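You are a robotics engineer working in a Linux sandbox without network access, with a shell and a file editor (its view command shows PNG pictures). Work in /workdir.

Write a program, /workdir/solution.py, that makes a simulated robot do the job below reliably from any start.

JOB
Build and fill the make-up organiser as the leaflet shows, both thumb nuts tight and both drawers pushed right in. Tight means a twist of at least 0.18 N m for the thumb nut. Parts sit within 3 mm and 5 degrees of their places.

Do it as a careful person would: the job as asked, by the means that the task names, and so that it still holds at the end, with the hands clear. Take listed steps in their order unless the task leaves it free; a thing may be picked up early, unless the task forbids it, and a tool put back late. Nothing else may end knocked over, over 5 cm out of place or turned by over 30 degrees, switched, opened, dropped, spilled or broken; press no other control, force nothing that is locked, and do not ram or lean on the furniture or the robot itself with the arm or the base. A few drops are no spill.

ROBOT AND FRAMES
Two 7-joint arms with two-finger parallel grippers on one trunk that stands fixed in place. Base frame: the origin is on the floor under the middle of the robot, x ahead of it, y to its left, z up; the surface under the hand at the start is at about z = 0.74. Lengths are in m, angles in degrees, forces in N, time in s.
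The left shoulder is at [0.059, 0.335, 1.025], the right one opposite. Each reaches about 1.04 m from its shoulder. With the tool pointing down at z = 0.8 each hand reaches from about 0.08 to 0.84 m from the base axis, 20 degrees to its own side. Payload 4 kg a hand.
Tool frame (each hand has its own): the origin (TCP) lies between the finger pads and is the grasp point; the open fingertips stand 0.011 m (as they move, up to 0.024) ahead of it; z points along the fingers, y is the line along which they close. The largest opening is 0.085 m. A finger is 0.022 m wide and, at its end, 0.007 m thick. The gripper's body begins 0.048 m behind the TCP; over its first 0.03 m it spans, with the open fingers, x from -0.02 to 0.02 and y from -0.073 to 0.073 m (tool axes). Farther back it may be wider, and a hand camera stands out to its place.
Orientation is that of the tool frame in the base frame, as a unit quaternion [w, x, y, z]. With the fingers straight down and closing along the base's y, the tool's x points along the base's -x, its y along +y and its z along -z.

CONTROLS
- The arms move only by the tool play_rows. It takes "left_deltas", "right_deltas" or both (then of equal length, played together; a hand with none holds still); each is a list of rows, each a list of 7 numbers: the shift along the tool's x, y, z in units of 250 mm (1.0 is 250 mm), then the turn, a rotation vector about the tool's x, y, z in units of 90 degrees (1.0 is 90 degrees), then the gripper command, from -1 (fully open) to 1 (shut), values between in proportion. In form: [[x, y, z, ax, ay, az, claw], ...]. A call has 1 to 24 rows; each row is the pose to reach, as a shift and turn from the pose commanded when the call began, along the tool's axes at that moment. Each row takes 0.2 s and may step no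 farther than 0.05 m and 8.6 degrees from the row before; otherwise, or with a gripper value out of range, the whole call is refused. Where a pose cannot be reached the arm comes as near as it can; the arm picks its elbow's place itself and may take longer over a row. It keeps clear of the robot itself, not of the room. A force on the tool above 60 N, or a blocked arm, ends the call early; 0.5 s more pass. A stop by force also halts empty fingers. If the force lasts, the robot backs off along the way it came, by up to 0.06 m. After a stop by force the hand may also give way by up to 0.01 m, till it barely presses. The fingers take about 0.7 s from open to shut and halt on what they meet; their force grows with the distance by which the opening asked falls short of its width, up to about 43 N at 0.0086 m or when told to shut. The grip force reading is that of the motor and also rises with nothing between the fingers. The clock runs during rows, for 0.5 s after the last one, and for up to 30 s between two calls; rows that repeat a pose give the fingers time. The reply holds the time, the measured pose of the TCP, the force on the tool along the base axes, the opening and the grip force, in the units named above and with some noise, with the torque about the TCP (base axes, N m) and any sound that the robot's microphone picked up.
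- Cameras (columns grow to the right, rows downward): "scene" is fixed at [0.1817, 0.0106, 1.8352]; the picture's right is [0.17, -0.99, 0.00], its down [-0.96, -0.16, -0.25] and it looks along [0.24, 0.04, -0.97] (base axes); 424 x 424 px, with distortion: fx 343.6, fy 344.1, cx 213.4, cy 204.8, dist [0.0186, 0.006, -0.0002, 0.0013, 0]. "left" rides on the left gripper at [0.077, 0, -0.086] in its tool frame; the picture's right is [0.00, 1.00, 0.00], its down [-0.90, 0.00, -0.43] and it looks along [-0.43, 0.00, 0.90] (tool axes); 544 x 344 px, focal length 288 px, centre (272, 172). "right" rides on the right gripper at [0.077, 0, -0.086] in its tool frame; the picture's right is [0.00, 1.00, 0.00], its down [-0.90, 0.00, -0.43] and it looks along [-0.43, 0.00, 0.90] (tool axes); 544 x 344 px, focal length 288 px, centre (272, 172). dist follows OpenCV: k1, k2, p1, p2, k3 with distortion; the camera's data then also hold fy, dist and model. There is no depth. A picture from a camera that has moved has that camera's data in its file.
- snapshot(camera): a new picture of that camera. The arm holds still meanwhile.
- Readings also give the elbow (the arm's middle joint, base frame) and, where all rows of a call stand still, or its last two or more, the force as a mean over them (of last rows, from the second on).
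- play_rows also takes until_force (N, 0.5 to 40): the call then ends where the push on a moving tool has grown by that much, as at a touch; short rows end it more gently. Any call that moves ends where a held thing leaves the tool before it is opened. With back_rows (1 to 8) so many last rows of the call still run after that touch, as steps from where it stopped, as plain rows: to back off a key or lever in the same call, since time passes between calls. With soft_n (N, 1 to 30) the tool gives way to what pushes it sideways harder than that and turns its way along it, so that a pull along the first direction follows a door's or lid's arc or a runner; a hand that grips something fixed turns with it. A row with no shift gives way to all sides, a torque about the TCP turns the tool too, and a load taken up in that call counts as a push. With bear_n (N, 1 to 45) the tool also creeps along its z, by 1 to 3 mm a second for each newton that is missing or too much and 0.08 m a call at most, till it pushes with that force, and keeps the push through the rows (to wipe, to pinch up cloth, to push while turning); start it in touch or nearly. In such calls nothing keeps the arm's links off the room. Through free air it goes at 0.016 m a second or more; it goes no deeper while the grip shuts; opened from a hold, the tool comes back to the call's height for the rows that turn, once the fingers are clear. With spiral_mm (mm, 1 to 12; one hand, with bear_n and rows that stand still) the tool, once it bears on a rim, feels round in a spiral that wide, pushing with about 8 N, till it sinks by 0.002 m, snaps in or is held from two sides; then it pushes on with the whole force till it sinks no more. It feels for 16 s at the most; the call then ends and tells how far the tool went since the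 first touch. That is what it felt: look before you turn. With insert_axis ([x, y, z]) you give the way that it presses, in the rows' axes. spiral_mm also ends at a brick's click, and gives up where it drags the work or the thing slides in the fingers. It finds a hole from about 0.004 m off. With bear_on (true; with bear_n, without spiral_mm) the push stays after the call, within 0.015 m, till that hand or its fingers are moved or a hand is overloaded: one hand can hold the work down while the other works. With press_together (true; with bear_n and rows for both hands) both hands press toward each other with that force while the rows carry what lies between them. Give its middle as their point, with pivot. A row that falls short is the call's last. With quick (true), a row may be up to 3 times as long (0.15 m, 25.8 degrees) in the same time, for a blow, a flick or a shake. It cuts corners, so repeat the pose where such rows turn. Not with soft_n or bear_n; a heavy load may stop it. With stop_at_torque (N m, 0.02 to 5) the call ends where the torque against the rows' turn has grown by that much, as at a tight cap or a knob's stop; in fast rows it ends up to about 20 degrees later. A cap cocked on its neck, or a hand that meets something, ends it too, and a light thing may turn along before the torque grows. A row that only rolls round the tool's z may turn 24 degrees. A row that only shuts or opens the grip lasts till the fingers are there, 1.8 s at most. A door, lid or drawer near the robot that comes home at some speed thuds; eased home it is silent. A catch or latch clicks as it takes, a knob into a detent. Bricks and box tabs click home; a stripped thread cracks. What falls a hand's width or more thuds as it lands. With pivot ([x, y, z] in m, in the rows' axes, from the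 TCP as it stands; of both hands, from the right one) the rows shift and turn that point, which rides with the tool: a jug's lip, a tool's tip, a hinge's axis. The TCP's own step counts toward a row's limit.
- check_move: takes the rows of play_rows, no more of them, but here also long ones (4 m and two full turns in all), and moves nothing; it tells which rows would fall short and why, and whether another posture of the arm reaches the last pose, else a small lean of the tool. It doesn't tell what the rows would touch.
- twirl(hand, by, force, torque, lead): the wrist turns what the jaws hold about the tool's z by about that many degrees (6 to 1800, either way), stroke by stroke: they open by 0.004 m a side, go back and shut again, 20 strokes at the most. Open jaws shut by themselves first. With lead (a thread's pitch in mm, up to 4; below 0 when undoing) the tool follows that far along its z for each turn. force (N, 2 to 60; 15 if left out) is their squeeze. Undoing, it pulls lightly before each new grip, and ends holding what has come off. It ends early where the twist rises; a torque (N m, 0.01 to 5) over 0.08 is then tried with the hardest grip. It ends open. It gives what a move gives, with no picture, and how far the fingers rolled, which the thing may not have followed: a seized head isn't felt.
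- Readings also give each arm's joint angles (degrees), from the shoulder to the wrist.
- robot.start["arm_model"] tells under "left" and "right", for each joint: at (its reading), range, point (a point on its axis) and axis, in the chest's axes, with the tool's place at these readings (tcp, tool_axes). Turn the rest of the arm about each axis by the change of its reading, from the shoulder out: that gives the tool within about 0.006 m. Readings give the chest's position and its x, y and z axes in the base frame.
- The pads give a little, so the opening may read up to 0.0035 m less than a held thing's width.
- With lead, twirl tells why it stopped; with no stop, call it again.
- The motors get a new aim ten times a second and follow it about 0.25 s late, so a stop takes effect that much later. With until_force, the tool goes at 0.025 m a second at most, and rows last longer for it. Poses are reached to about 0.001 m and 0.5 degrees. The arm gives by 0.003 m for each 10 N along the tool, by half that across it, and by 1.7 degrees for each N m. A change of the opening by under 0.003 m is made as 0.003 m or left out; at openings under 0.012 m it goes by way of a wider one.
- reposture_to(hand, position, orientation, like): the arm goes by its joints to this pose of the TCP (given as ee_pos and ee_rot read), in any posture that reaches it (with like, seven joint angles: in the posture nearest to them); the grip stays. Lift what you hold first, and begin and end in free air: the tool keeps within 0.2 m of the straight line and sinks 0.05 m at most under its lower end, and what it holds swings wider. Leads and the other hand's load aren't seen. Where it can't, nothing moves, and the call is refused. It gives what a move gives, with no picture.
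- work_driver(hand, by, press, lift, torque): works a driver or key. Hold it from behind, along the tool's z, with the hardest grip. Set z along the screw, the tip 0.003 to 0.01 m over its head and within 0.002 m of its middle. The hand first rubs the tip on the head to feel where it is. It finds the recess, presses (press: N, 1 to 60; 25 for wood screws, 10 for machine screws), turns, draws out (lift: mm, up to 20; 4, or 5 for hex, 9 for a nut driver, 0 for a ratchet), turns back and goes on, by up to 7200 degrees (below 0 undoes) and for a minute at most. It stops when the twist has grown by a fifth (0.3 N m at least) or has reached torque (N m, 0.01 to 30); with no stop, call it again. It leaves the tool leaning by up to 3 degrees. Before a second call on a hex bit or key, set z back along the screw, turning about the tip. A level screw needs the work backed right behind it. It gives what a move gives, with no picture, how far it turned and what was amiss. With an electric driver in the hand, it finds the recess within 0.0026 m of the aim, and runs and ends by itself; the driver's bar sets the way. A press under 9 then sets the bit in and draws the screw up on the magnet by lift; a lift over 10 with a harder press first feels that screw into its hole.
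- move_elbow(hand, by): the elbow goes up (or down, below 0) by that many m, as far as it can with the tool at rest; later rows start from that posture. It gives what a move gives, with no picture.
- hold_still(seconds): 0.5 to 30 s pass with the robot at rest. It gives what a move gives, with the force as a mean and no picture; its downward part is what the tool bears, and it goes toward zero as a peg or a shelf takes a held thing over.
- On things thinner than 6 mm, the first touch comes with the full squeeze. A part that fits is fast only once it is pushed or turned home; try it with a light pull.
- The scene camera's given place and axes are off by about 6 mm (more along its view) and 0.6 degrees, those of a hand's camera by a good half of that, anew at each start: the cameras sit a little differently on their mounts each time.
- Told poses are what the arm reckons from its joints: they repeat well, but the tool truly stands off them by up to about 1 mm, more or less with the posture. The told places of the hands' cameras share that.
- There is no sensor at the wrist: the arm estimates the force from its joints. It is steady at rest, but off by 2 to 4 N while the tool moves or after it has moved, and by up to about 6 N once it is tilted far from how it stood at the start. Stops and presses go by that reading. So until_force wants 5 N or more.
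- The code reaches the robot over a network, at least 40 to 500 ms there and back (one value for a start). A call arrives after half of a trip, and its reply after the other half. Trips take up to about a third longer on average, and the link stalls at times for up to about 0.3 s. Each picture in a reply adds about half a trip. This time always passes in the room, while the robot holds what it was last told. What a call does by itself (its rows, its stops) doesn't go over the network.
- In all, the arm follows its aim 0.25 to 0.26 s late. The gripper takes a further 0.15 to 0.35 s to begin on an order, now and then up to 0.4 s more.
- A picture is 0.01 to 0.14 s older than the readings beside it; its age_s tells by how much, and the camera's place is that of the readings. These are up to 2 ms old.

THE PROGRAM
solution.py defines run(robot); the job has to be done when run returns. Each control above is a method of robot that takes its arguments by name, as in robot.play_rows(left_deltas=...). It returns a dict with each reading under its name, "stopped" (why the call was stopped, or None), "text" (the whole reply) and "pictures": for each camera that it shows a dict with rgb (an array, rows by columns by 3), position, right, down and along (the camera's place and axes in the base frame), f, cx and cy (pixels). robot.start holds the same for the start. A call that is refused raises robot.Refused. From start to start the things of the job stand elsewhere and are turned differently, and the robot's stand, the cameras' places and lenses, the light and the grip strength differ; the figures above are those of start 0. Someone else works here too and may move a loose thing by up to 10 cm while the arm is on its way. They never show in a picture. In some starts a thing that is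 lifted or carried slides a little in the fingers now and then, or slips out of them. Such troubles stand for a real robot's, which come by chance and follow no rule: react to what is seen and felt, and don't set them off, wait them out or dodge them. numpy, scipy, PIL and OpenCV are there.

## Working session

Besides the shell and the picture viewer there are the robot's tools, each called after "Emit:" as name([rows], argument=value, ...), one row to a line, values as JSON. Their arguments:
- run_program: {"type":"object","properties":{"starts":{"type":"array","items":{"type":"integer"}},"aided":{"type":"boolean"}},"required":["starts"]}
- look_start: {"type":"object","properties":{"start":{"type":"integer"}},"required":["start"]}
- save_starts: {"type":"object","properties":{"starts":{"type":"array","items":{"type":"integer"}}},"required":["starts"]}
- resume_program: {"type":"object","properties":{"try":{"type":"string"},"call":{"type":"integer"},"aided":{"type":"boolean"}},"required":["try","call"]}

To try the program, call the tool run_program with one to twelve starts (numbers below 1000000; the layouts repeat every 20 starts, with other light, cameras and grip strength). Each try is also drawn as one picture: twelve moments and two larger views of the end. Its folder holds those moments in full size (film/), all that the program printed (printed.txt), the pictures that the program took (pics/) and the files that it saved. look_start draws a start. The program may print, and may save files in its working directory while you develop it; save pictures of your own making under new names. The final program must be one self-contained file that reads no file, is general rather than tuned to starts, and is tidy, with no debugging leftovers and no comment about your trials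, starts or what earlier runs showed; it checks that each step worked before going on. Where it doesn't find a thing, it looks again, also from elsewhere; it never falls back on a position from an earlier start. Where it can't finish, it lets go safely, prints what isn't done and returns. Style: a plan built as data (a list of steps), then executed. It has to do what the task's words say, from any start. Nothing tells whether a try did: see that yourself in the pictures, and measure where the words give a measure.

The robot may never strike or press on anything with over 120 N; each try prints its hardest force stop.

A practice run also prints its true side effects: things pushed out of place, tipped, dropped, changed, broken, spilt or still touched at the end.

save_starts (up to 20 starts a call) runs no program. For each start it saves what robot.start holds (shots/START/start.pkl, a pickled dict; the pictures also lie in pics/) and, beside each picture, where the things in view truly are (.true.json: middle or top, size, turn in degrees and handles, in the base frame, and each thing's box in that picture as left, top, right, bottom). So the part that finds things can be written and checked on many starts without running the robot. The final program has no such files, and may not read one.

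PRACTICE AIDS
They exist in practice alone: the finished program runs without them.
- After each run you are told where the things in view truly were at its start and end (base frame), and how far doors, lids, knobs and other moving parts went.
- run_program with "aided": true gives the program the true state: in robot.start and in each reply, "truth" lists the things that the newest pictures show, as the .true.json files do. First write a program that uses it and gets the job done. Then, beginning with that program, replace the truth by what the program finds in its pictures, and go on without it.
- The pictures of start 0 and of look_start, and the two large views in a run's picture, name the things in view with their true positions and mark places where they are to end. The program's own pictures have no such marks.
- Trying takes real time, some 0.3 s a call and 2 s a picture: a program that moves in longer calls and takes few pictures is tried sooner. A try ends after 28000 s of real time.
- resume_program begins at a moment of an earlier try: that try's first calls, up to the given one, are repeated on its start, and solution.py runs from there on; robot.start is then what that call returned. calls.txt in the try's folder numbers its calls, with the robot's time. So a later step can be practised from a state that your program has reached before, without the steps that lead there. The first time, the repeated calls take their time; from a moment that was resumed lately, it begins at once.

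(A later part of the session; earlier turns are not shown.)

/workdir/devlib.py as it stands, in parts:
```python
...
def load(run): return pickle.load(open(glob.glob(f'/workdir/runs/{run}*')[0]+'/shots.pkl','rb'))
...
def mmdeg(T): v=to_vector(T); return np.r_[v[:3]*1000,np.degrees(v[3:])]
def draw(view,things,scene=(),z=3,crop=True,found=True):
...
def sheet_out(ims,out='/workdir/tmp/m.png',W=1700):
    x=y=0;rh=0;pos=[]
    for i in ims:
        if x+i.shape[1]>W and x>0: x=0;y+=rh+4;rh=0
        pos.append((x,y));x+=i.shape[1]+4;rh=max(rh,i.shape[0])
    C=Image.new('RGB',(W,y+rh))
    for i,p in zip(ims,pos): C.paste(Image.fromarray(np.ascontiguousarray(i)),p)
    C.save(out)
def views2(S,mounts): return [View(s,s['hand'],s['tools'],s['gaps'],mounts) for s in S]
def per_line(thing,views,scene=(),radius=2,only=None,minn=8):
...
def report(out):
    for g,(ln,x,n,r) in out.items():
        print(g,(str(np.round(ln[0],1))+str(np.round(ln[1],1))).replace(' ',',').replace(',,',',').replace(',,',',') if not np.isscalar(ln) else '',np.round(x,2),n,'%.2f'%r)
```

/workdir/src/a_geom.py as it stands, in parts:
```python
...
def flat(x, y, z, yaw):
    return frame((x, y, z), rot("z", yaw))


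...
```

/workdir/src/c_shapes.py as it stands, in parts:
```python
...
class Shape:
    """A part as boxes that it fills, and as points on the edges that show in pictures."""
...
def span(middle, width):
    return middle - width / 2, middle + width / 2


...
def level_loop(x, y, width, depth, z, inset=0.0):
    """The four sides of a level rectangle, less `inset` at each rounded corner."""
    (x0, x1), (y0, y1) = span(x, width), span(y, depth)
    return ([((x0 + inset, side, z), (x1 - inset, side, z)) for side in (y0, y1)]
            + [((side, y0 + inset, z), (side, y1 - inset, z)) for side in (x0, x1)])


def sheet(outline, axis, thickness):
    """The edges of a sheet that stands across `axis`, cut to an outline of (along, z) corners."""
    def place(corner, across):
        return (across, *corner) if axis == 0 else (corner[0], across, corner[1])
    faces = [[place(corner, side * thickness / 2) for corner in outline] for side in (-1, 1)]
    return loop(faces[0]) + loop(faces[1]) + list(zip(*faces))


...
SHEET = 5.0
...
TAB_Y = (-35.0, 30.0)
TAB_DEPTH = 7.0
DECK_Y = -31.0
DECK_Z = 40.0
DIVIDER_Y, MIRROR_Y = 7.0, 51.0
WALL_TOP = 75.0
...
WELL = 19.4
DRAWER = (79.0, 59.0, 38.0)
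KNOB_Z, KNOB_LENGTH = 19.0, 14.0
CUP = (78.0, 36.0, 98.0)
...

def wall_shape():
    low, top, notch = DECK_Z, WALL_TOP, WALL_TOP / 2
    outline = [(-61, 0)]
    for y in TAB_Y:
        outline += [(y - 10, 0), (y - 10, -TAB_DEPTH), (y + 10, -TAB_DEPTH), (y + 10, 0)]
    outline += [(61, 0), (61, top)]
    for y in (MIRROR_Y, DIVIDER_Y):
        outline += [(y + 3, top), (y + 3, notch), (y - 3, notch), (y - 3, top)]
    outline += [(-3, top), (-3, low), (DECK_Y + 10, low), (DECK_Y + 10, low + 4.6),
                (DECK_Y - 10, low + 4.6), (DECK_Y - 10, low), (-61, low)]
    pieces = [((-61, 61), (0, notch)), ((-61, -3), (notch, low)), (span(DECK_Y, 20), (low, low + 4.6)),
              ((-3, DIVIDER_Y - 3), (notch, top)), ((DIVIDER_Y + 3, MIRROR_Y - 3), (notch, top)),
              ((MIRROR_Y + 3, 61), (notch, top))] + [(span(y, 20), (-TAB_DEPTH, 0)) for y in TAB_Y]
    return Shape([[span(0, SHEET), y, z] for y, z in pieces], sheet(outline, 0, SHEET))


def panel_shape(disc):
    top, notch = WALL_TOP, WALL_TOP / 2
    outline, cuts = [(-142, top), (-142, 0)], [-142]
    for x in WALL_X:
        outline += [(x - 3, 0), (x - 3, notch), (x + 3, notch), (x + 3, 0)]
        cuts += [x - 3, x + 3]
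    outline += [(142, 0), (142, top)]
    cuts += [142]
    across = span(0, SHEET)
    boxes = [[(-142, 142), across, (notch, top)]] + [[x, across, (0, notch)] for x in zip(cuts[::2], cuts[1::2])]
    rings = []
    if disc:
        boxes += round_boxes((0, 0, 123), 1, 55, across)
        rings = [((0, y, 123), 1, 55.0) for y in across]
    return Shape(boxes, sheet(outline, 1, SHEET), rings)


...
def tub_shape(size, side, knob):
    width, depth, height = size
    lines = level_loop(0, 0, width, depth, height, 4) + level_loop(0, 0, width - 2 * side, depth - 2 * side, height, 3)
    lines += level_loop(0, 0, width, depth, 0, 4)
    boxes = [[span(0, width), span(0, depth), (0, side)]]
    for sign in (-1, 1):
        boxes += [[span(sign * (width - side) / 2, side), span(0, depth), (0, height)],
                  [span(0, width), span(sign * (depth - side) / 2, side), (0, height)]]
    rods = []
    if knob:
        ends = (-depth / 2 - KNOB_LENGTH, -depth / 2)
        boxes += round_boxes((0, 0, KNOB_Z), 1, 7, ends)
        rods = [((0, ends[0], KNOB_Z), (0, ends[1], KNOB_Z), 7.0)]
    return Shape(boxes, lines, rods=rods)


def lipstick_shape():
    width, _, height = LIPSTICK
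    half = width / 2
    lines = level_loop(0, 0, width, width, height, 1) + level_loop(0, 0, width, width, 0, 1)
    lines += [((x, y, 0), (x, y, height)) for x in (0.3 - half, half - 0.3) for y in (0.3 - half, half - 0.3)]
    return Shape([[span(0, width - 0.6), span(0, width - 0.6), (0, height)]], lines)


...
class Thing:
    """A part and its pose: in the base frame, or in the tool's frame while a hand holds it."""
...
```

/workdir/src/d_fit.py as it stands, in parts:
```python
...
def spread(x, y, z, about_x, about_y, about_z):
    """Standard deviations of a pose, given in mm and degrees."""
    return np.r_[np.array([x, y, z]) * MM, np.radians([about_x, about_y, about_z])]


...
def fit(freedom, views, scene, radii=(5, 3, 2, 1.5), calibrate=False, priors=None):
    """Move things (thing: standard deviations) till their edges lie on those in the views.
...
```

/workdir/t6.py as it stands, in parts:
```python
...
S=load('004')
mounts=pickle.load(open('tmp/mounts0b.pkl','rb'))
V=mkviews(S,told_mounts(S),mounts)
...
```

View /workdir/tmp/m.png

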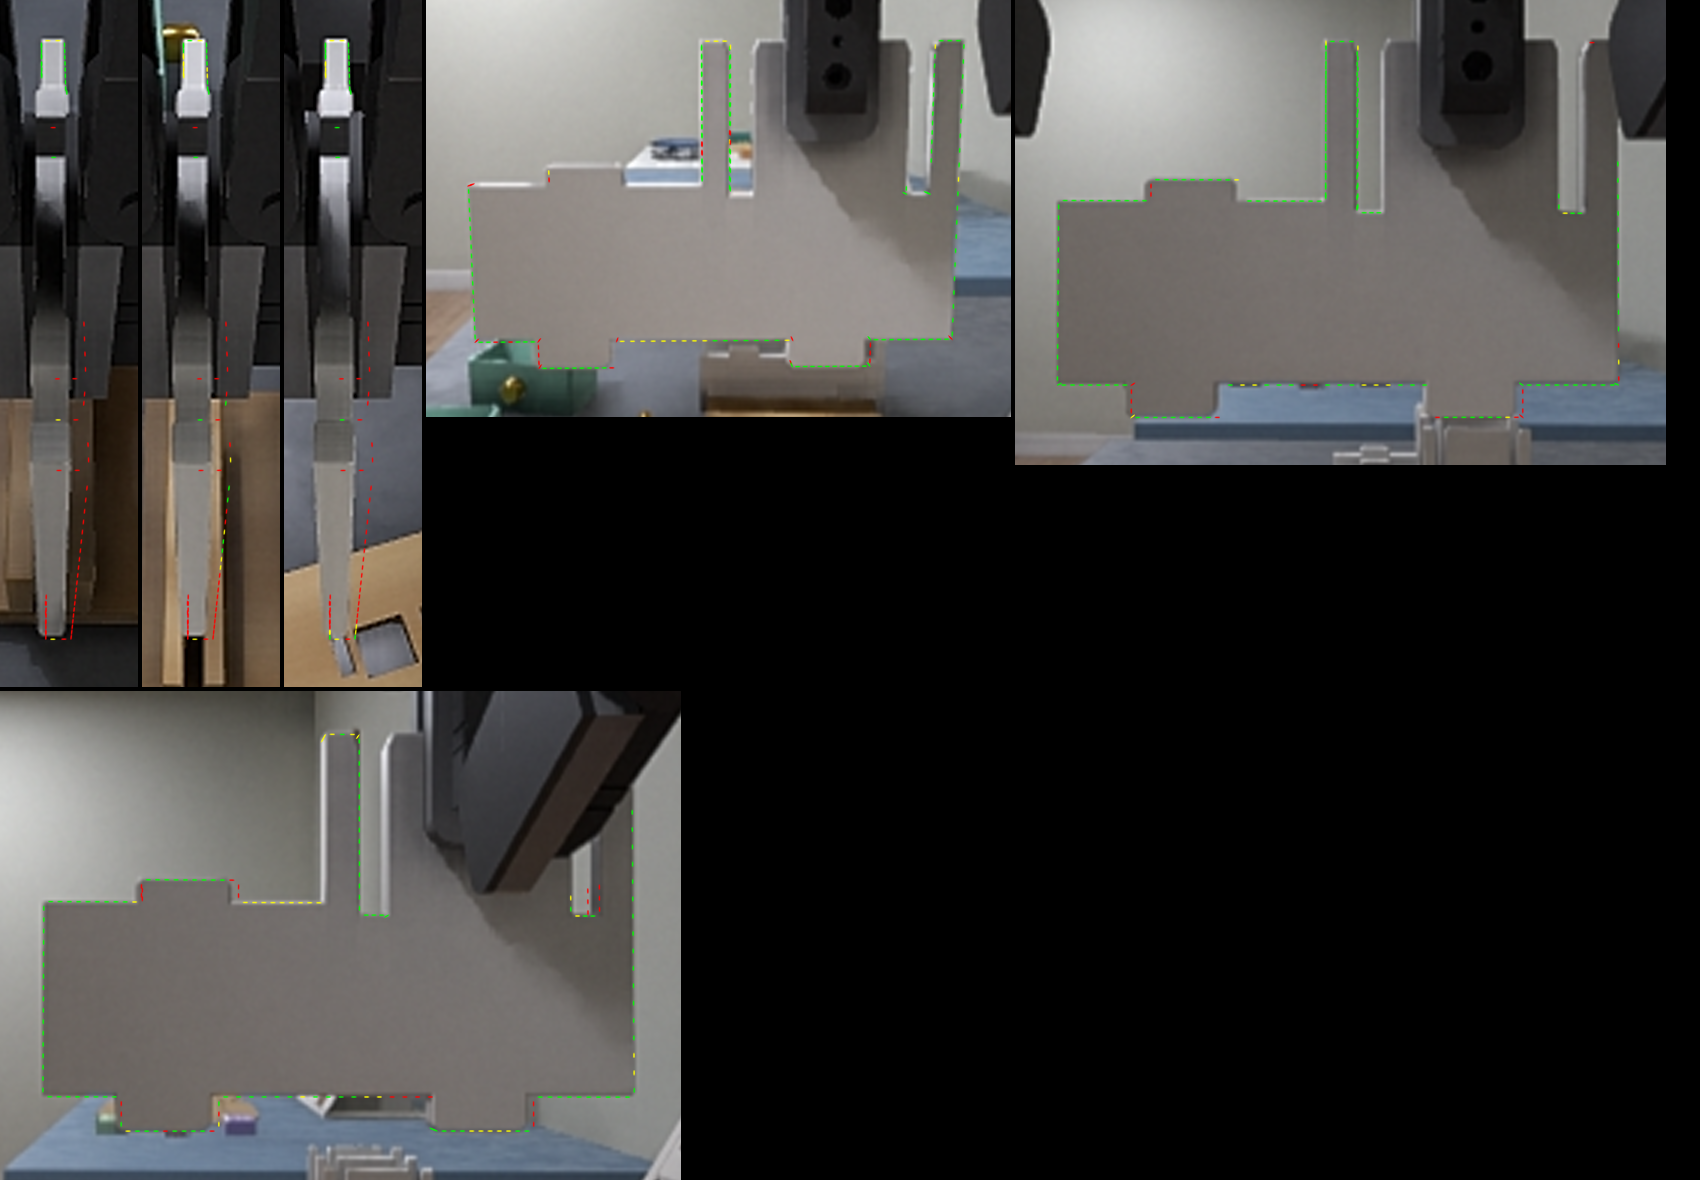

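```bash
cd /workdir && python - <<'E'
import re
s=open('src/c_shapes.py').read()
s=s.replace("DIVIDER_Y, MIRROR_Y = 7.0, 51.0","DIVIDER_Y, MIRROR_Y = 8.0, 52.0")
a=s.index('def wall_shape'); b=s.index('def panel_shape')
s=s[:a]+'''def wall_shape():
    front, step, rear, low, top, notch = -60, -2, 62, DECK_Z, WALL_TOP, WALL_TOP / 2
    outline = [(front, 0)]
    for y in TAB_Y:
        outline += [(y - 10, 0), (y - 10, -TAB_DEPTH), (y + 10, -TAB_DEPTH), (y + 10, 0)]
    outline += [(rear, 0), (rear, top)]
    for y in (MIRROR_Y, DIVIDER_Y):
        outline += [(y + 2.85, top), (y + 2.85, notch), (y - 2.85, notch), (y - 2.85, top)]
    outline += [(step, top), (step, low), (DECK_Y + 10, low), (DECK_Y + 10, low + 4.6),
                (DECK_Y - 10, low + 4.6), (DECK_Y - 10, low), (front, low)]
    pieces = [((front, rear), (0, notch)), ((front, step), (notch, low)), (span(DECK_Y, 20), (low, low + 4.6)),
              ((step, DIVIDER_Y - 3), (notch, top)), ((DIVIDER_Y + 3, MIRROR_Y - 3), (notch, top)),
              ((MIRROR_Y + 3, rear), (notch, top))] + [(span(y, 20), (-TAB_DEPTH, 0)) for y in TAB_Y]
    return Shape([[span(0, SHEET), y, z] for y, z in pieces], sheet(outline, 0, SHEET))


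'''+s[b:]
open('src/c_shapes.py','w').write(s)
E
cat > t7.py <<'E'
from devlib import *
S=load('006')
mounts=pickle.load(open('tmp/mounts0b.pkl','rb'))
V=views2(S,mounts)
tag=lambda *t:[v for v,s in zip(V,S) if s['tag'] in t]
def short(out):
    for g,(ln,x,n,r) in out.items():
        if np.abs(x).max()>0.2 or np.isscalar(ln): report({g:(ln,x,n,r)})
F=spread(20,20,3,1,1,20)
P=[Thing('divider',flat(.401,-.083,.748,174)),Thing('mirror',flat(.397,-.127,.748,174))]
vs=tag('panels')
print(fit({w:F for w in P},vs,P,radii=(4,3,2,1.5,1.5)).values())
for w in P: print(mmdeg(w.pose)); short(per_line(w,vs,P,minn=10))
ims=[draw(v,P) for v in vs[2:]]
D=[Thing('drawer',flat(.305,.359,.74,-179)),Thing('drawer',flat(.3426,.499,.74,-13))]
vs=tag('drawer')
print(fit({w:F for w in D},vs,D,radii=(6,4,3,2,1.5,1.5)).values())
for w in D: print(mmdeg(w.pose)); report(per_line(w,vs,D,minn=10))
ims+=[draw(v,D[:1]) for v in vs[:4]]
sheet_out(ims)
E
python t7.py
```

```text
dict_values([np.float64(0.8998998998998999), np.float64(0.8316473988439307)])
[401.569 -84.201 748.057   0.118  -0.189 173.579]
6 [-126.,-2.5,0.,][-46.,-2.5,0.,] [-0.   -0.31  0.3 ] 36 0.24
10 [-40.,-2.5,0.,][40.,-2.5,0.,] [ 0.   -0.51  0.12] 29 0.21
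11 [40.,-2.5,0.,][40.,-2.5,37.5] [0.26 0.22 0.  ] 23 0.21
14 [46.,-2.5,0.,][126.,-2.5,0.,] [-0.   -0.4   0.43] 28 0.32
19 [142.,-2.5,0.,][142.,-2.5,75.,] [-0.36  0.39 -0.  ] 37 0.25
21 [-142.,,2.5,75.,][-142.,,2.5,0.,] [-0.11 -0.6   0.  ] 27 0.17
26 [-126.,,2.5,0.,][-46.,2.5,0.,] [0.   0.18 0.63] 37 0.15
30 [-40.,2.5,0.,][40.,2.5,0.,] [ 0.    0.37 -0.02] 15 0.18
39 [142.,2.5,0.,][142.,2.5,75.,] [-0.12 -0.47  0.  ] 34 0.08
40 [142.,2.5,75.,][-142.,,2.5,75.,] [ 0.    0.26 -0.09] 167 0.20
[ 396.733 -128.35   747.713    0.096    0.249  173.621]
1 [-142.,-2.5,75.,][-142.,-2.5,0.,] [-0.18  0.55  0.  ] 26 0.10
6 [-126.,-2.5,0.,][-46.,-2.5,0.,] [ 0.   -0.04  0.3 ] 50 0.15
10 [-40.,-2.5,0.,][40.,-2.5,0.,] [0.   0.27 0.84] 51 0.28
14 [46.,-2.5,0.,][126.,-2.5,0.,] [0.   0.12 0.35] 37 0.13
19 [142.,-2.5,0.,][142.,-2.5,75.,] [ 0.17  0.23 -0.  ] 26 0.29
20 [142.,-2.5,75.,][-142.,-2.5,75.,] [ 0.   -0.35 -0.02] 154 0.15
25 [-126.,,2.5,37.5][-126.,,2.5,0.,] [-0.31  0.15 -0.  ] 13 0.08
26 [-126.,,2.5,0.,][-46.,2.5,0.,] [-0.    0.63  0.46] 29 0.71
30 [-40.,2.5,0.,][40.,2.5,0.,] [-0.    1.37 -0.31] 22 0.09
34 [46.,2.5,0.,][126.,2.5,0.,] [-0.    1.08  0.07] 28 0.32
38 [132.,2.5,0.,][142.,2.5,0.,] [ 0.   -1.   -0.14] 10 0.10
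39 [142.,2.5,0.,][142.,2.5,75.,] [-0.76  0.49  0.  ] 30 0.11
60 [142.,-2.5,75.,][142.,2.5,75.,] [0.27 0.   0.32] 10 0.24
588  [ 0.19 -0.03 -0.05] 55 0.18
589  [ 0.02 -0.12 -0.49] 10 0.11
590  [ 0.05 -0.65 -0.12] 17 0.10
591  [-0.21 -0.04 -0.08] 74 0.31
596  [ 0.05  0.07 -0.15] 58 0.17
597  [ 0.7   0.03 -0.61] 11 0.18
598  [-0.47 -0.09 -0.33] 10 0.14
599  [-0.21  0.05 -0.14] 82 0.15
dict_values([np.float64(0.8752711496746204), np.float64(0.8893854748603351)])
[ 304.362  355.925  738.99     0.132   -1.323 -178.616]
1 [-35.5,-29.5,38.,][,35.5,-29.5,38.,] [-0.    0.3  -0.24] 92 0.22
2 [-35.5,29.5,38.,][35.5,29.5,38.,] [-0.   -0.39 -0.13] 80 0.12
3 [-39.5,-25.5,38.,][-39.5,25.5,38.,] [-0.04 -0.    0.14] 107 0.20
4 [,39.5,-25.5,38.,][39.5,25.5,38.,] [-0.02  0.   -0.12] 54 0.08
5 [-34.,-27.,38.][,34.,-27.,38.] [-0.    0.27 -0.04] 92 0.27
6 [-34.,27.,38.][34.,27.,38.] [ 0.   -0.31 -0.22] 79 0.15
7 [-37.,-24.,38.][-37.,24.,38.] [-0.07 -0.   -0.09] 106 0.19
8 [,37.,-24.,38.][37.,24.,38.] [-0.03  0.    0.22] 71 0.05
9 [-35.5,-29.5,0.,][,35.5,-29.5,0.,] [-0.    0.21  0.32] 56 0.39
11 [-39.5,-25.5,0.,][-39.5,25.5,0.,] [-0.29 -0.    1.03] 53 0.26
1999  [-0.3   0.    1.37] 46 0.52
2001  [ 0.32 -0.    0.55] 48 0.63
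[342.357 499.856 739.124   1.217   0.038 -12.736]
1 [-35.5,-29.5,38.,][,35.5,-29.5,38.,] [-0.    0.09  0.06] 108 0.19
2 [-35.5,29.5,38.,][35.5,29.5,38.,] [-0.   -0.36 -0.16] 53 0.19
3 [-39.5,-25.5,38.,][-39.5,25.5,38.,] [ 0.04 -0.   -0.34] 76 0.15
4 [,39.5,-25.5,38.,][39.5,25.5,38.,] [-0.06 -0.   -0.02] 87 0.22
5 [-34.,-27.,38.][,34.,-27.,38.] [ 0.    0.1  -0.05] 102 0.14
6 [-34.,27.,38.][34.,27.,38.] [0.   0.03 0.36] 63 0.37
7 [-37.,-24.,38.][-37.,24.,38.] [0.02 0.   0.21] 75 0.09
8 [,37.,-24.,38.][37.,24.,38.] [ 0.01  0.   -0.23] 92 0.18
9 [-35.5,-29.5,0.,][,35.5,-29.5,0.,] [-0.    0.07 -0.22] 57 0.24
12 [,39.5,-25.5,0.,][39.5,25.5,0.,] [-0.03  0.    0.06] 33 0.11
1999  [-0.28  0.   -0.74] 50 0.27
2001  [0.57 0.   1.91] 45 0.43
```

View /workdir/tmp/m.png

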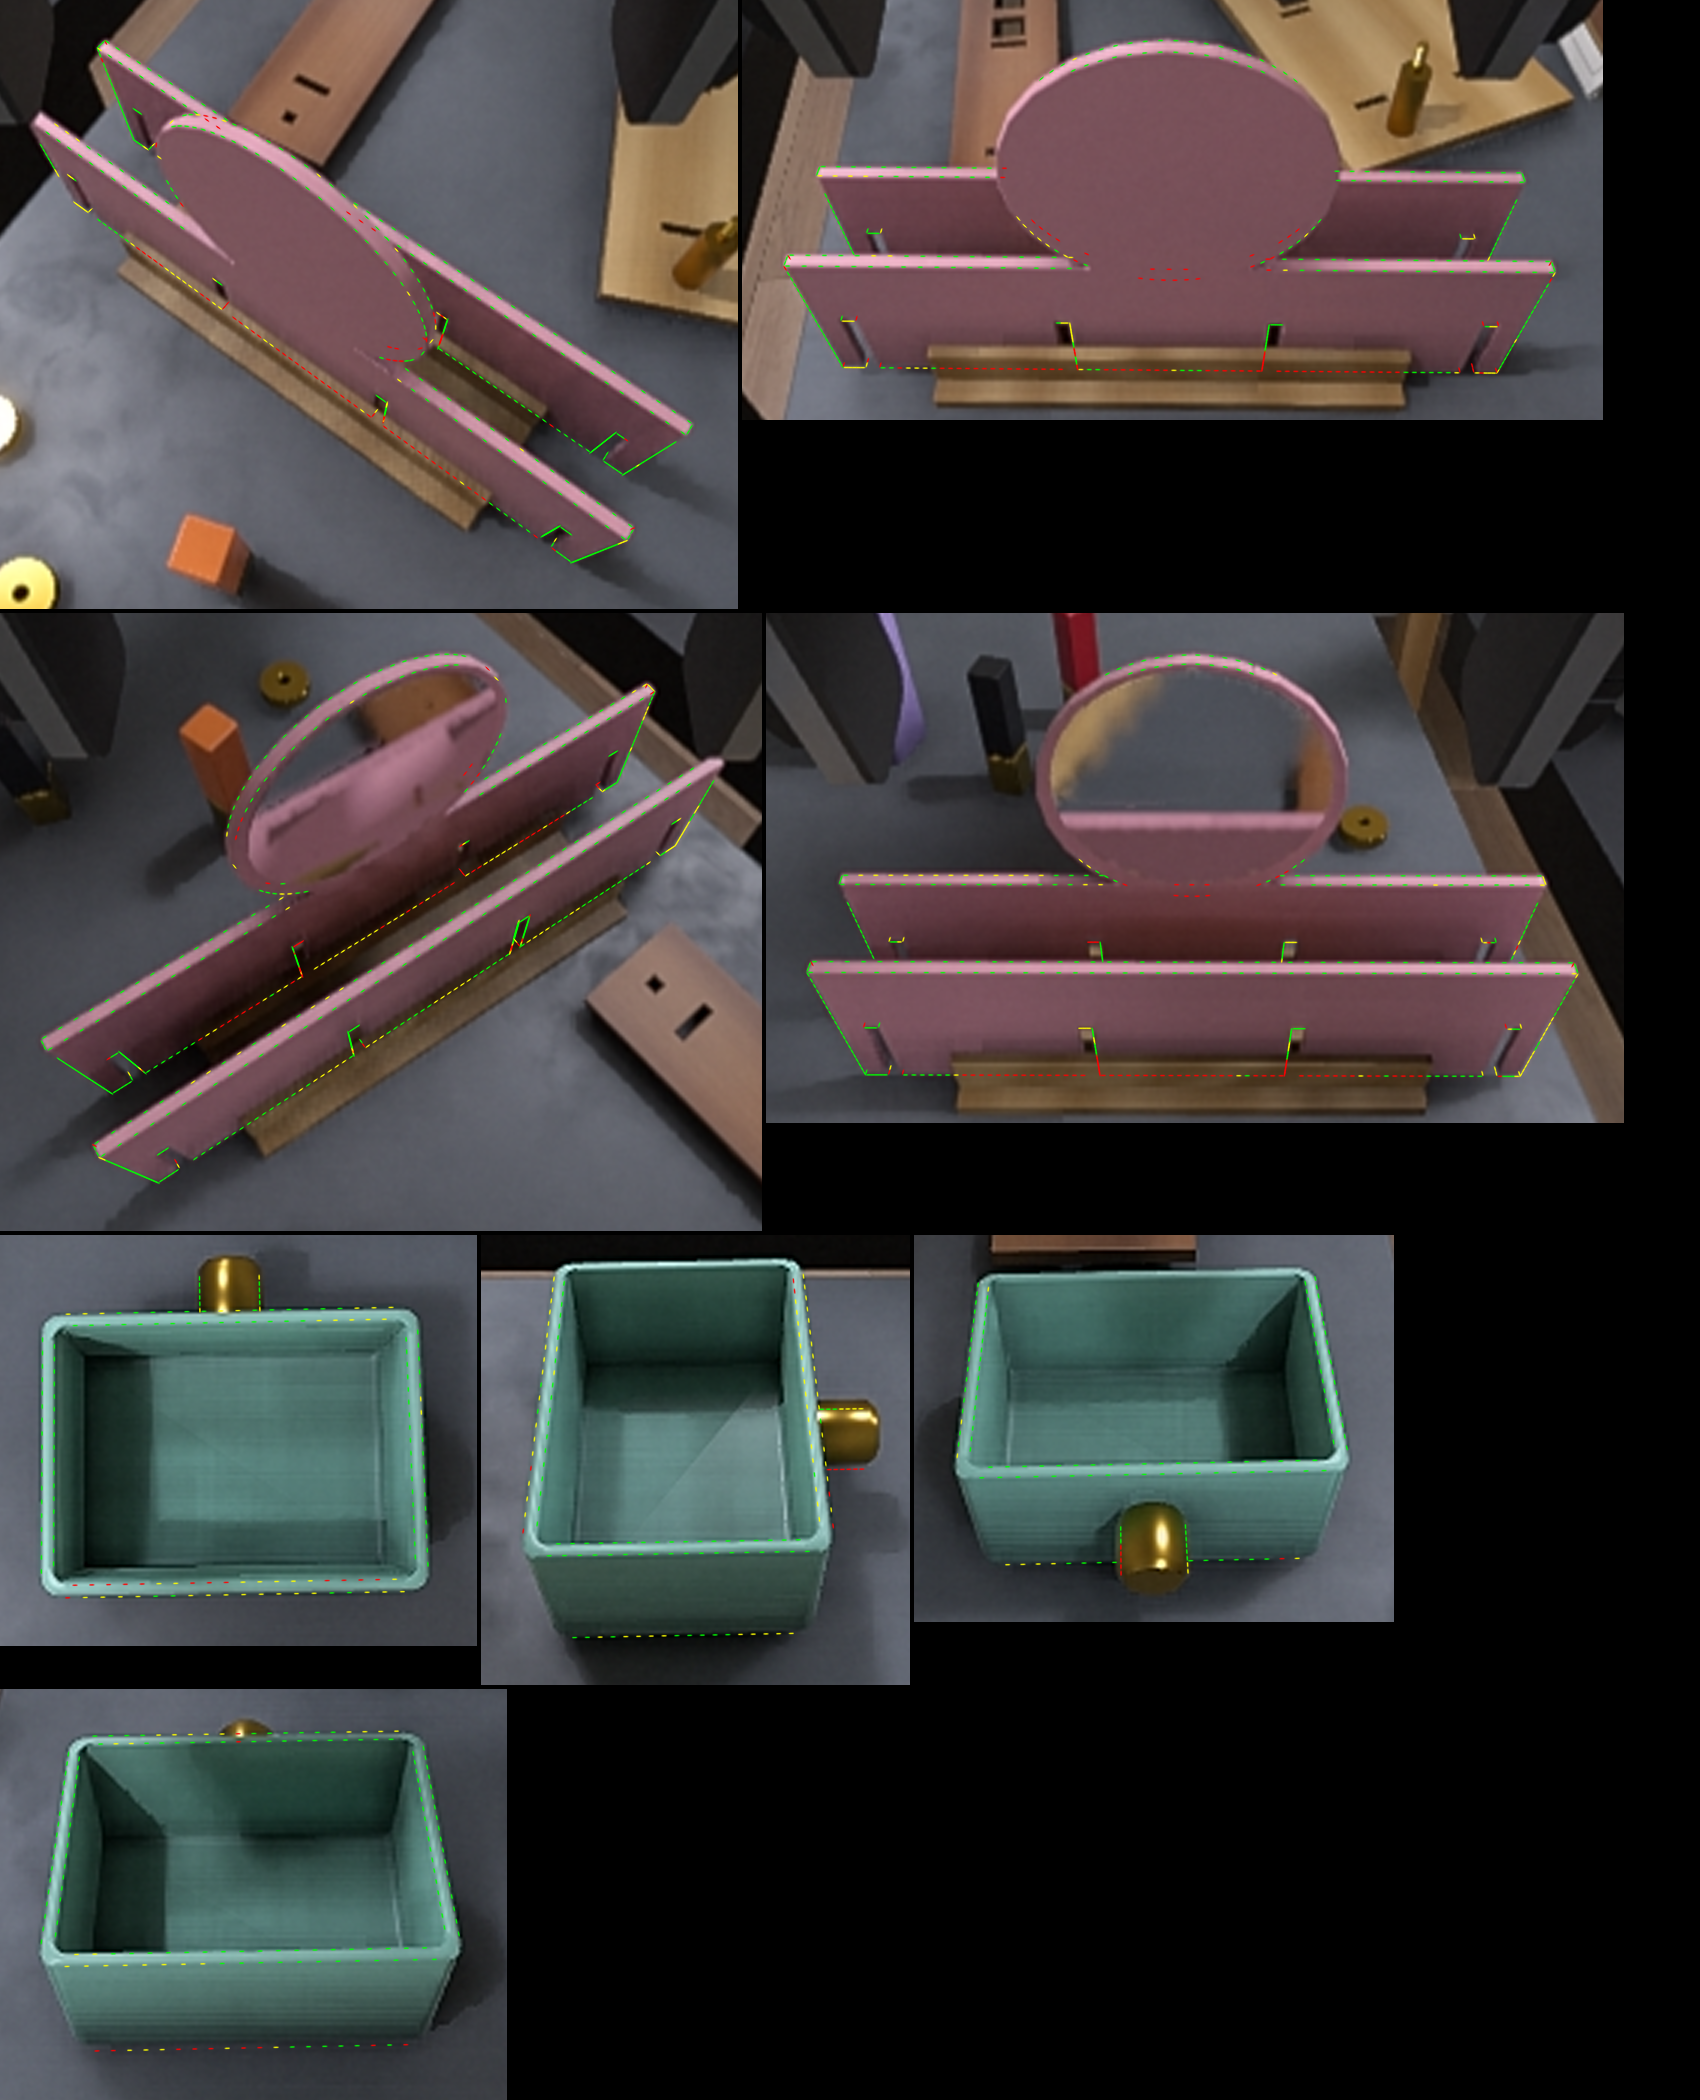

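```bash
cd /workdir && python - <<'E'
s=open('src/c_shapes.py').read()
s=s.replace("DRAWER = (79.0, 59.0, 38.0)","DRAWER = (79.0, 58.0, 38.0)").replace("KNOB_Z, KNOB_LENGTH = 19.0, 14.0","KNOB_Z, KNOB_LENGTH = 20.0, 15.0")
s=s.replace("""    lines = level_loop(0, 0, width, depth, height, 4) + level_loop(0, 0, width - 2 * side, depth - 2 * side, height, 3)
    lines += level_loop(0, 0, width, depth, 0, 4)""","""    rim = height - 0.6
    lines = level_loop(0, 0, width, depth, rim, 4) + level_loop(0, 0, width - 2 * side, depth - 2 * side, rim, 3)
    lines += level_loop(0, 0, width, depth, 0.6, 4)""").replace("KNOB_Z), 7.0)]","KNOB_Z), 7.3)]")
open('src/c_shapes.py','w').write(s)
E
cat > t7.py <<'E'
from devlib import *
S=load('006')
mounts=pickle.load(open('tmp/mounts0b.pkl','rb'))
V=views2(S,mounts)
tag=lambda *t:[v for v,s in zip(V,S) if s['tag'] in t]
F=spread(20,20,3,.2,.2,20)
D=[Thing('drawer',flat(.305,.359,.74,-179)),Thing('drawer',flat(.3426,.499,.74,-13))]
vs=tag('drawer')
print(fit({w:F for w in D},vs,D,radii=(6,4,3,2,1.5,1.5)).values())
for w in D: print(mmdeg(w.pose)); report(per_line(w,vs,D,minn=10))
D=[Thing('cup',flat(.581,-.343,.74,154)),Thing('cup',flat(.682,-.169,.74,88))]
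vs=tag('cup')
print(fit({w:F for w in D},vs,D,radii=(6,4,3,2,1.5,1.5)).values())
for w in D: print(mmdeg(w.pose)); report(per_line(w,vs,D,minn=10))
ims=[draw(v,D[:1]) for v in vs[:3]]
D=[Thing('lipstick',flat(x,y,.74,a)) for x,y,a in((.415,-.219,-77),(.485,-.287,-112),(.442,-.344,-57))]
vs=tag('lipstick','nut')+tag('cup')[:4]
print(fit({w:F for w in D},vs,D,radii=(4,3,2,1.5,1.5)).values())
for w in D: print(mmdeg(w.pose)); report(per_line(w,vs,D,minn=10))
ims+=[draw(v,[d],z=4) for v in tag('lipstick')[:3] for d in D]
D=[Thing('nut',flat(x,y,.74,0)) for x,y in((.292,-.223),(.35,-.268))]
vs=tag('nut','lipstick')
print(fit({w:F for w in D},vs,D,radii=(4,3,2,1.5,1.5)).values())
for w in D: print(mmdeg(w.pose)); report(per_line(w,vs,D,minn=10))
ims+=[draw(v,[d],z=5) for v in vs[:5] for d in D]
sheet_out(ims)
E
python t7.py
```

```text
dict_values([np.float64(0.9456159822419534), np.float64(0.9613196814562003)])
[ 304.547  357.001  739.962    0.169   -0.033 -178.677]
1 [-35.5,-29.,37.4][,35.5,-29.,37.4] [-0.    0.13 -0.19] 77 0.14
2 [-35.5,29.,37.4][35.5,29.,37.4] [-0.   -0.21  0.03] 80 0.15
3 [-39.5,-25.,37.4][-39.5,25.,37.4] [0.04 0.   0.02] 107 0.13
4 [,39.5,-25.,37.4][39.5,25.,37.4] [-0.03 -0.   -0.02] 54 0.07
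5 [-34.,-26.5,37.4][,34.,-26.5,37.4] [-0.    0.05  0.04] 92 0.20
6 [-34.,26.5,37.4][34.,26.5,37.4] [ 0.   -0.09 -0.08] 78 0.14
7 [-37.,-23.5,37.4][-37.,23.5,37.4] [ 0.01 -0.   -0.26] 100 0.16
8 [,37.,-23.5,37.4][37.,23.5,37.4] [0.01 0.   0.09] 55 0.03
9 [-35.5,-29.,0.6][,35.5,-29.,0.6] [-0.   -0.    0.51] 62 0.14
11 [-39.5,-25.,0.6][-39.5,25.,0.6] [-0.26  0.    0.32] 54 0.16
1999  [-0.21 -0.    0.61] 49 0.26
2001  [-0.11 -0.    0.42] 46 0.19
[342.224 498.304 739.635  -0.099  -0.085 -12.599]
1 [-35.5,-29.,37.4][,35.5,-29.,37.4] [-0.    0.03 -0.08] 110 0.13
2 [-35.5,29.,37.4][35.5,29.,37.4] [-0.   -0.08  0.07] 60 0.08
3 [-39.5,-25.,37.4][-39.5,25.,37.4] [-0.03  0.   -0.34] 76 0.07
4 [,39.5,-25.,37.4][39.5,25.,37.4] [-0.06  0.    0.06] 86 0.14
5 [-34.,-26.5,37.4][,34.,-26.5,37.4] [ 0.    0.03 -0.12] 104 0.21
6 [-34.,26.5,37.4][34.,26.5,37.4] [ 0.   -0.01 -0.04] 60 0.13
7 [-37.,-23.5,37.4][-37.,23.5,37.4] [-0.05  0.    0.18] 71 0.12
8 [,37.,-23.5,37.4][37.,23.5,37.4] [ 0.   -0.   -0.19] 86 0.14
9 [-35.5,-29.,0.6][,35.5,-29.,0.6] [ 0.    0.31 -0.31] 45 0.18
10 [-35.5,29.,0.6][35.5,29.,0.6] [-0.   -0.18  0.08] 20 0.09
12 [,39.5,-25.,0.6][39.5,25.,0.6] [ 0.02  0.   -0.  ] 35 0.04
1999  [0.05 0.   0.31] 50 0.23
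2001  [0.27 0.   0.62] 52 0.28
dict_values([np.float64(0.9673405909797823), np.float64(0.887719298245614)])
[ 581.101 -344.274  740.141   -0.333    0.19   153.965]
1 [-35.,-18.,97.4][,35.,-18.,97.4] [-0.   -0.09  0.03] 84 0.14
2 [-35.,18.,97.4][35.,18.,97.4] [-0.    0.25 -0.01] 80 0.22
3 [-39.,-14.,97.4][-39.,14.,97.4] [ 0.11 -0.    0.13] 50 0.16
4 [,39.,-14.,97.4][39.,14.,97.4] [-0.13  0.   -0.04] 57 0.13
5 [-33.5,-15.5,97.4][,33.5,-15.5,97.4] [-0.    0.11  0.09] 82 0.22
6 [-33.5,15.5,97.4][33.5,15.5,97.4] [-0.   -0.27  0.19] 80 0.21
7 [-36.5,-12.5,97.4][-36.5,12.5,97.4] [ 0.11 -0.    0.06] 48 0.13
8 [,36.5,-12.5,97.4][36.5,12.5,97.4] [ 0.04  0.   -0.35] 48 0.13
9 [-35.,-18.,0.6][,35.,-18.,0.6] [-0.   -0.34  0.74] 50 0.16
11 [-39.,-14.,0.6][-39.,14.,0.6] [-0.03 -0.    0.22] 27 0.18
[ 682.269 -170.147  740.336   -0.177   -0.222   87.994]
1 [-35.,-18.,97.4][,35.,-18.,97.4] [-0.    0.13  0.14] 57 0.15
2 [-35.,18.,97.4][35.,18.,97.4] [-0.   -0.15 -0.1 ] 62 0.13
3 [-39.,-14.,97.4][-39.,14.,97.4] [ 0.05  0.   -0.2 ] 47 0.11
4 [,39.,-14.,97.4][39.,14.,97.4] [-0.12  0.    0.14] 28 0.06
5 [-33.5,-15.5,97.4][,33.5,-15.5,97.4] [0.   0.06 0.01] 60 0.13
6 [-33.5,15.5,97.4][33.5,15.5,97.4] [-0.   -0.35  0.85] 67 0.23
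7 [-36.5,-12.5,97.4][-36.5,12.5,97.4] [ 0.41  0.   -0.17] 45 0.19
8 [,36.5,-12.5,97.4][36.5,12.5,97.4] [-0.37  0.    0.83] 24 0.11
9 [-35.,-18.,0.6][,35.,-18.,0.6] [-0.   -0.4   0.29] 40 0.11
10 [-35.,18.,0.6][35.,18.,0.6] [0.   0.27 0.45] 50 0.08
11 [-39.,-14.,0.6][-39.,14.,0.6] [ 0.19 -0.   -0.01] 31 0.08
12 [,39.,-14.,0.6][39.,14.,0.6] [-0.41 -0.    0.06] 11 0.02
dict_values([np.float64(0.8465063001145475), np.float64(0.8870523415977961), np.float64(0.8925410872313527)])
[ 415.544 -219.525  740.238    0.243    0.097  -77.122]
1 [-8.,-9.,82.][,8.,-9.,82.] [-0.   -0.02 -0.75] 37 0.31
2 [-8.,9.,82.][,8.,9.,82.] [-0.   -0.12  0.35] 48 0.11
3 [-9.,-8.,82.][-9.,8.,82.] [ 0.39 -0.    0.4 ] 31 0.20
4 [,9.,-8.,82.][,9.,8.,82.] [ 0.09 -0.   -0.17] 39 0.08
5 [-8.,-9.,0.][,8.,-9.,0.] [ 0.    0.1  -0.07] 18 0.09
6 [-8.,9.,0.][8.,9.,0.] [0.   0.22 0.76] 31 0.23
8 [,9.,-8.,0.][9.,8.,0.] [0.02 0.   0.15] 61 0.18
9 [-8.7,-8.7,0.,][-8.7,-8.7,82.,] [ 0.82 -0.36 -0.  ] 63 0.30
10 [-8.7,8.7,0.,][-8.7,8.7,82.,] [-0.03  0.11  0.  ] 124 0.22
11 [,8.7,-8.7,0.,][,8.7,-8.7,82.,] [-0.26 -0.18 -0.  ] 167 0.27
12 [8.7,8.7,0.,][,8.7,8.7,82.,] [0.11 0.39 0.  ] 151 0.35
[ 485.49  -288.281  739.9      0.31    -0.086 -112.56 ]
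1 [-8.,-9.,82.][,8.,-9.,82.] [ 0.   -0.06 -1.03] 53 0.28
2 [-8.,9.,82.][,8.,9.,82.] [ 0.   -0.09  0.43] 64 0.19
3 [-9.,-8.,82.][-9.,8.,82.] [ 0.1  -0.   -0.13] 54 0.25
4 [,9.,-8.,82.][,9.,8.,82.] [-0.18  0.   -0.31] 38 0.13
6 [-8.,9.,0.][8.,9.,0.] [-0.   -0.21 -0.15] 15 0.28
7 [-9.,-8.,0.][-9.,8.,0.] [0.23 0.   0.14] 14 0.13
8 [,9.,-8.,0.][9.,8.,0.] [-0.   0.   0.7] 23 0.15
9 [-8.7,-8.7,0.,][-8.7,-8.7,82.,] [-0.1   0.06 -0.  ] 71 0.15
10 [-8.7,8.7,0.,][-8.7,8.7,82.,] [-0.13  0.03  0.  ] 121 0.20
11 [,8.7,-8.7,0.,][,8.7,-8.7,82.,] [ 0.08  0.06 -0.  ] 83 0.27
12 [8.7,8.7,0.,][,8.7,8.7,82.,] [-0.03 -0.07 -0.  ] 87 0.33
[ 441.775 -345.19   739.761   -0.065   -0.12   -57.323]
1 [-8.,-9.,82.][,8.,-9.,82.] [-0.    0.04 -0.18] 50 0.23
2 [-8.,9.,82.][,8.,9.,82.] [-0.   -0.1   0.25] 51 0.20
3 [-9.,-8.,82.][-9.,8.,82.] [ 0.11 -0.   -0.26] 59 0.18
4 [,9.,-8.,82.][,9.,8.,82.] [-0.19 -0.    0.31] 42 0.35
5 [-8.,-9.,0.][,8.,-9.,0.] [0.   0.19 0.13] 16 0.13
6 [-8.,9.,0.][8.,9.,0.] [-0.   -0.34 -0.14] 38 0.26
7 [-9.,-8.,0.][-9.,8.,0.] [ 0.03 -0.    0.68] 27 0.28
8 [,9.,-8.,0.][9.,8.,0.] [-0.28 -0.    0.55] 21 0.27
9 [-8.7,-8.7,0.,][-8.7,-8.7,82.,] [ 0.1  -0.33 -0.  ] 83 0.15
10 [-8.7,8.7,0.,][-8.7,8.7,82.,] [-0.02  0.11 -0.  ] 140 0.15
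11 [,8.7,-8.7,0.,][,8.7,-8.7,82.,] [-0.17 -0.04 -0.  ] 105 0.16
12 [8.7,8.7,0.,][,8.7,8.7,82.,] [ 0.3  -0.11  0.  ] 72 0.24
dict_values([np.float64(0.8947368421052632), np.float64(0.8710691823899371)])
[ 293.51  -223.7    741.805    0.148    0.284   -0.   ]
108  [ 0.3   0.25 -0.67] 60 0.14
109  [-0.35  0.33 -0.19] 60 0.15
110  [-0.5  -0.21 -0.32] 58 0.15
111  [ 0.34 -0.29 -0.7 ] 61 0.15
116  [-0.3  -0.17 -0.19] 21 0.10
117  [-0.06 -0.1  -0.67] 21 0.13
118  [ 0.08  0.28 -0.37] 21 0.18
119  [-0.1   0.22  0.16] 21 0.08
[ 350.351 -269.002  741.668    0.033    0.138   -0.   ]
108  [ 0.42  0.17 -0.91] 57 0.14
109  [-0.36  0.31 -0.27] 59 0.16
110  [-0.34 -0.29 -0.39] 60 0.23
111  [ 0.39 -0.32 -0.93] 58 0.17
116  [-0.11 -0.21 -0.15] 21 0.13
117  [ 0.04 -0.16 -0.61] 21 0.13
118  [ 0.04  0.19 -0.45] 21 0.20
119  [-0.06  0.28 -0.05] 21 0.12
```

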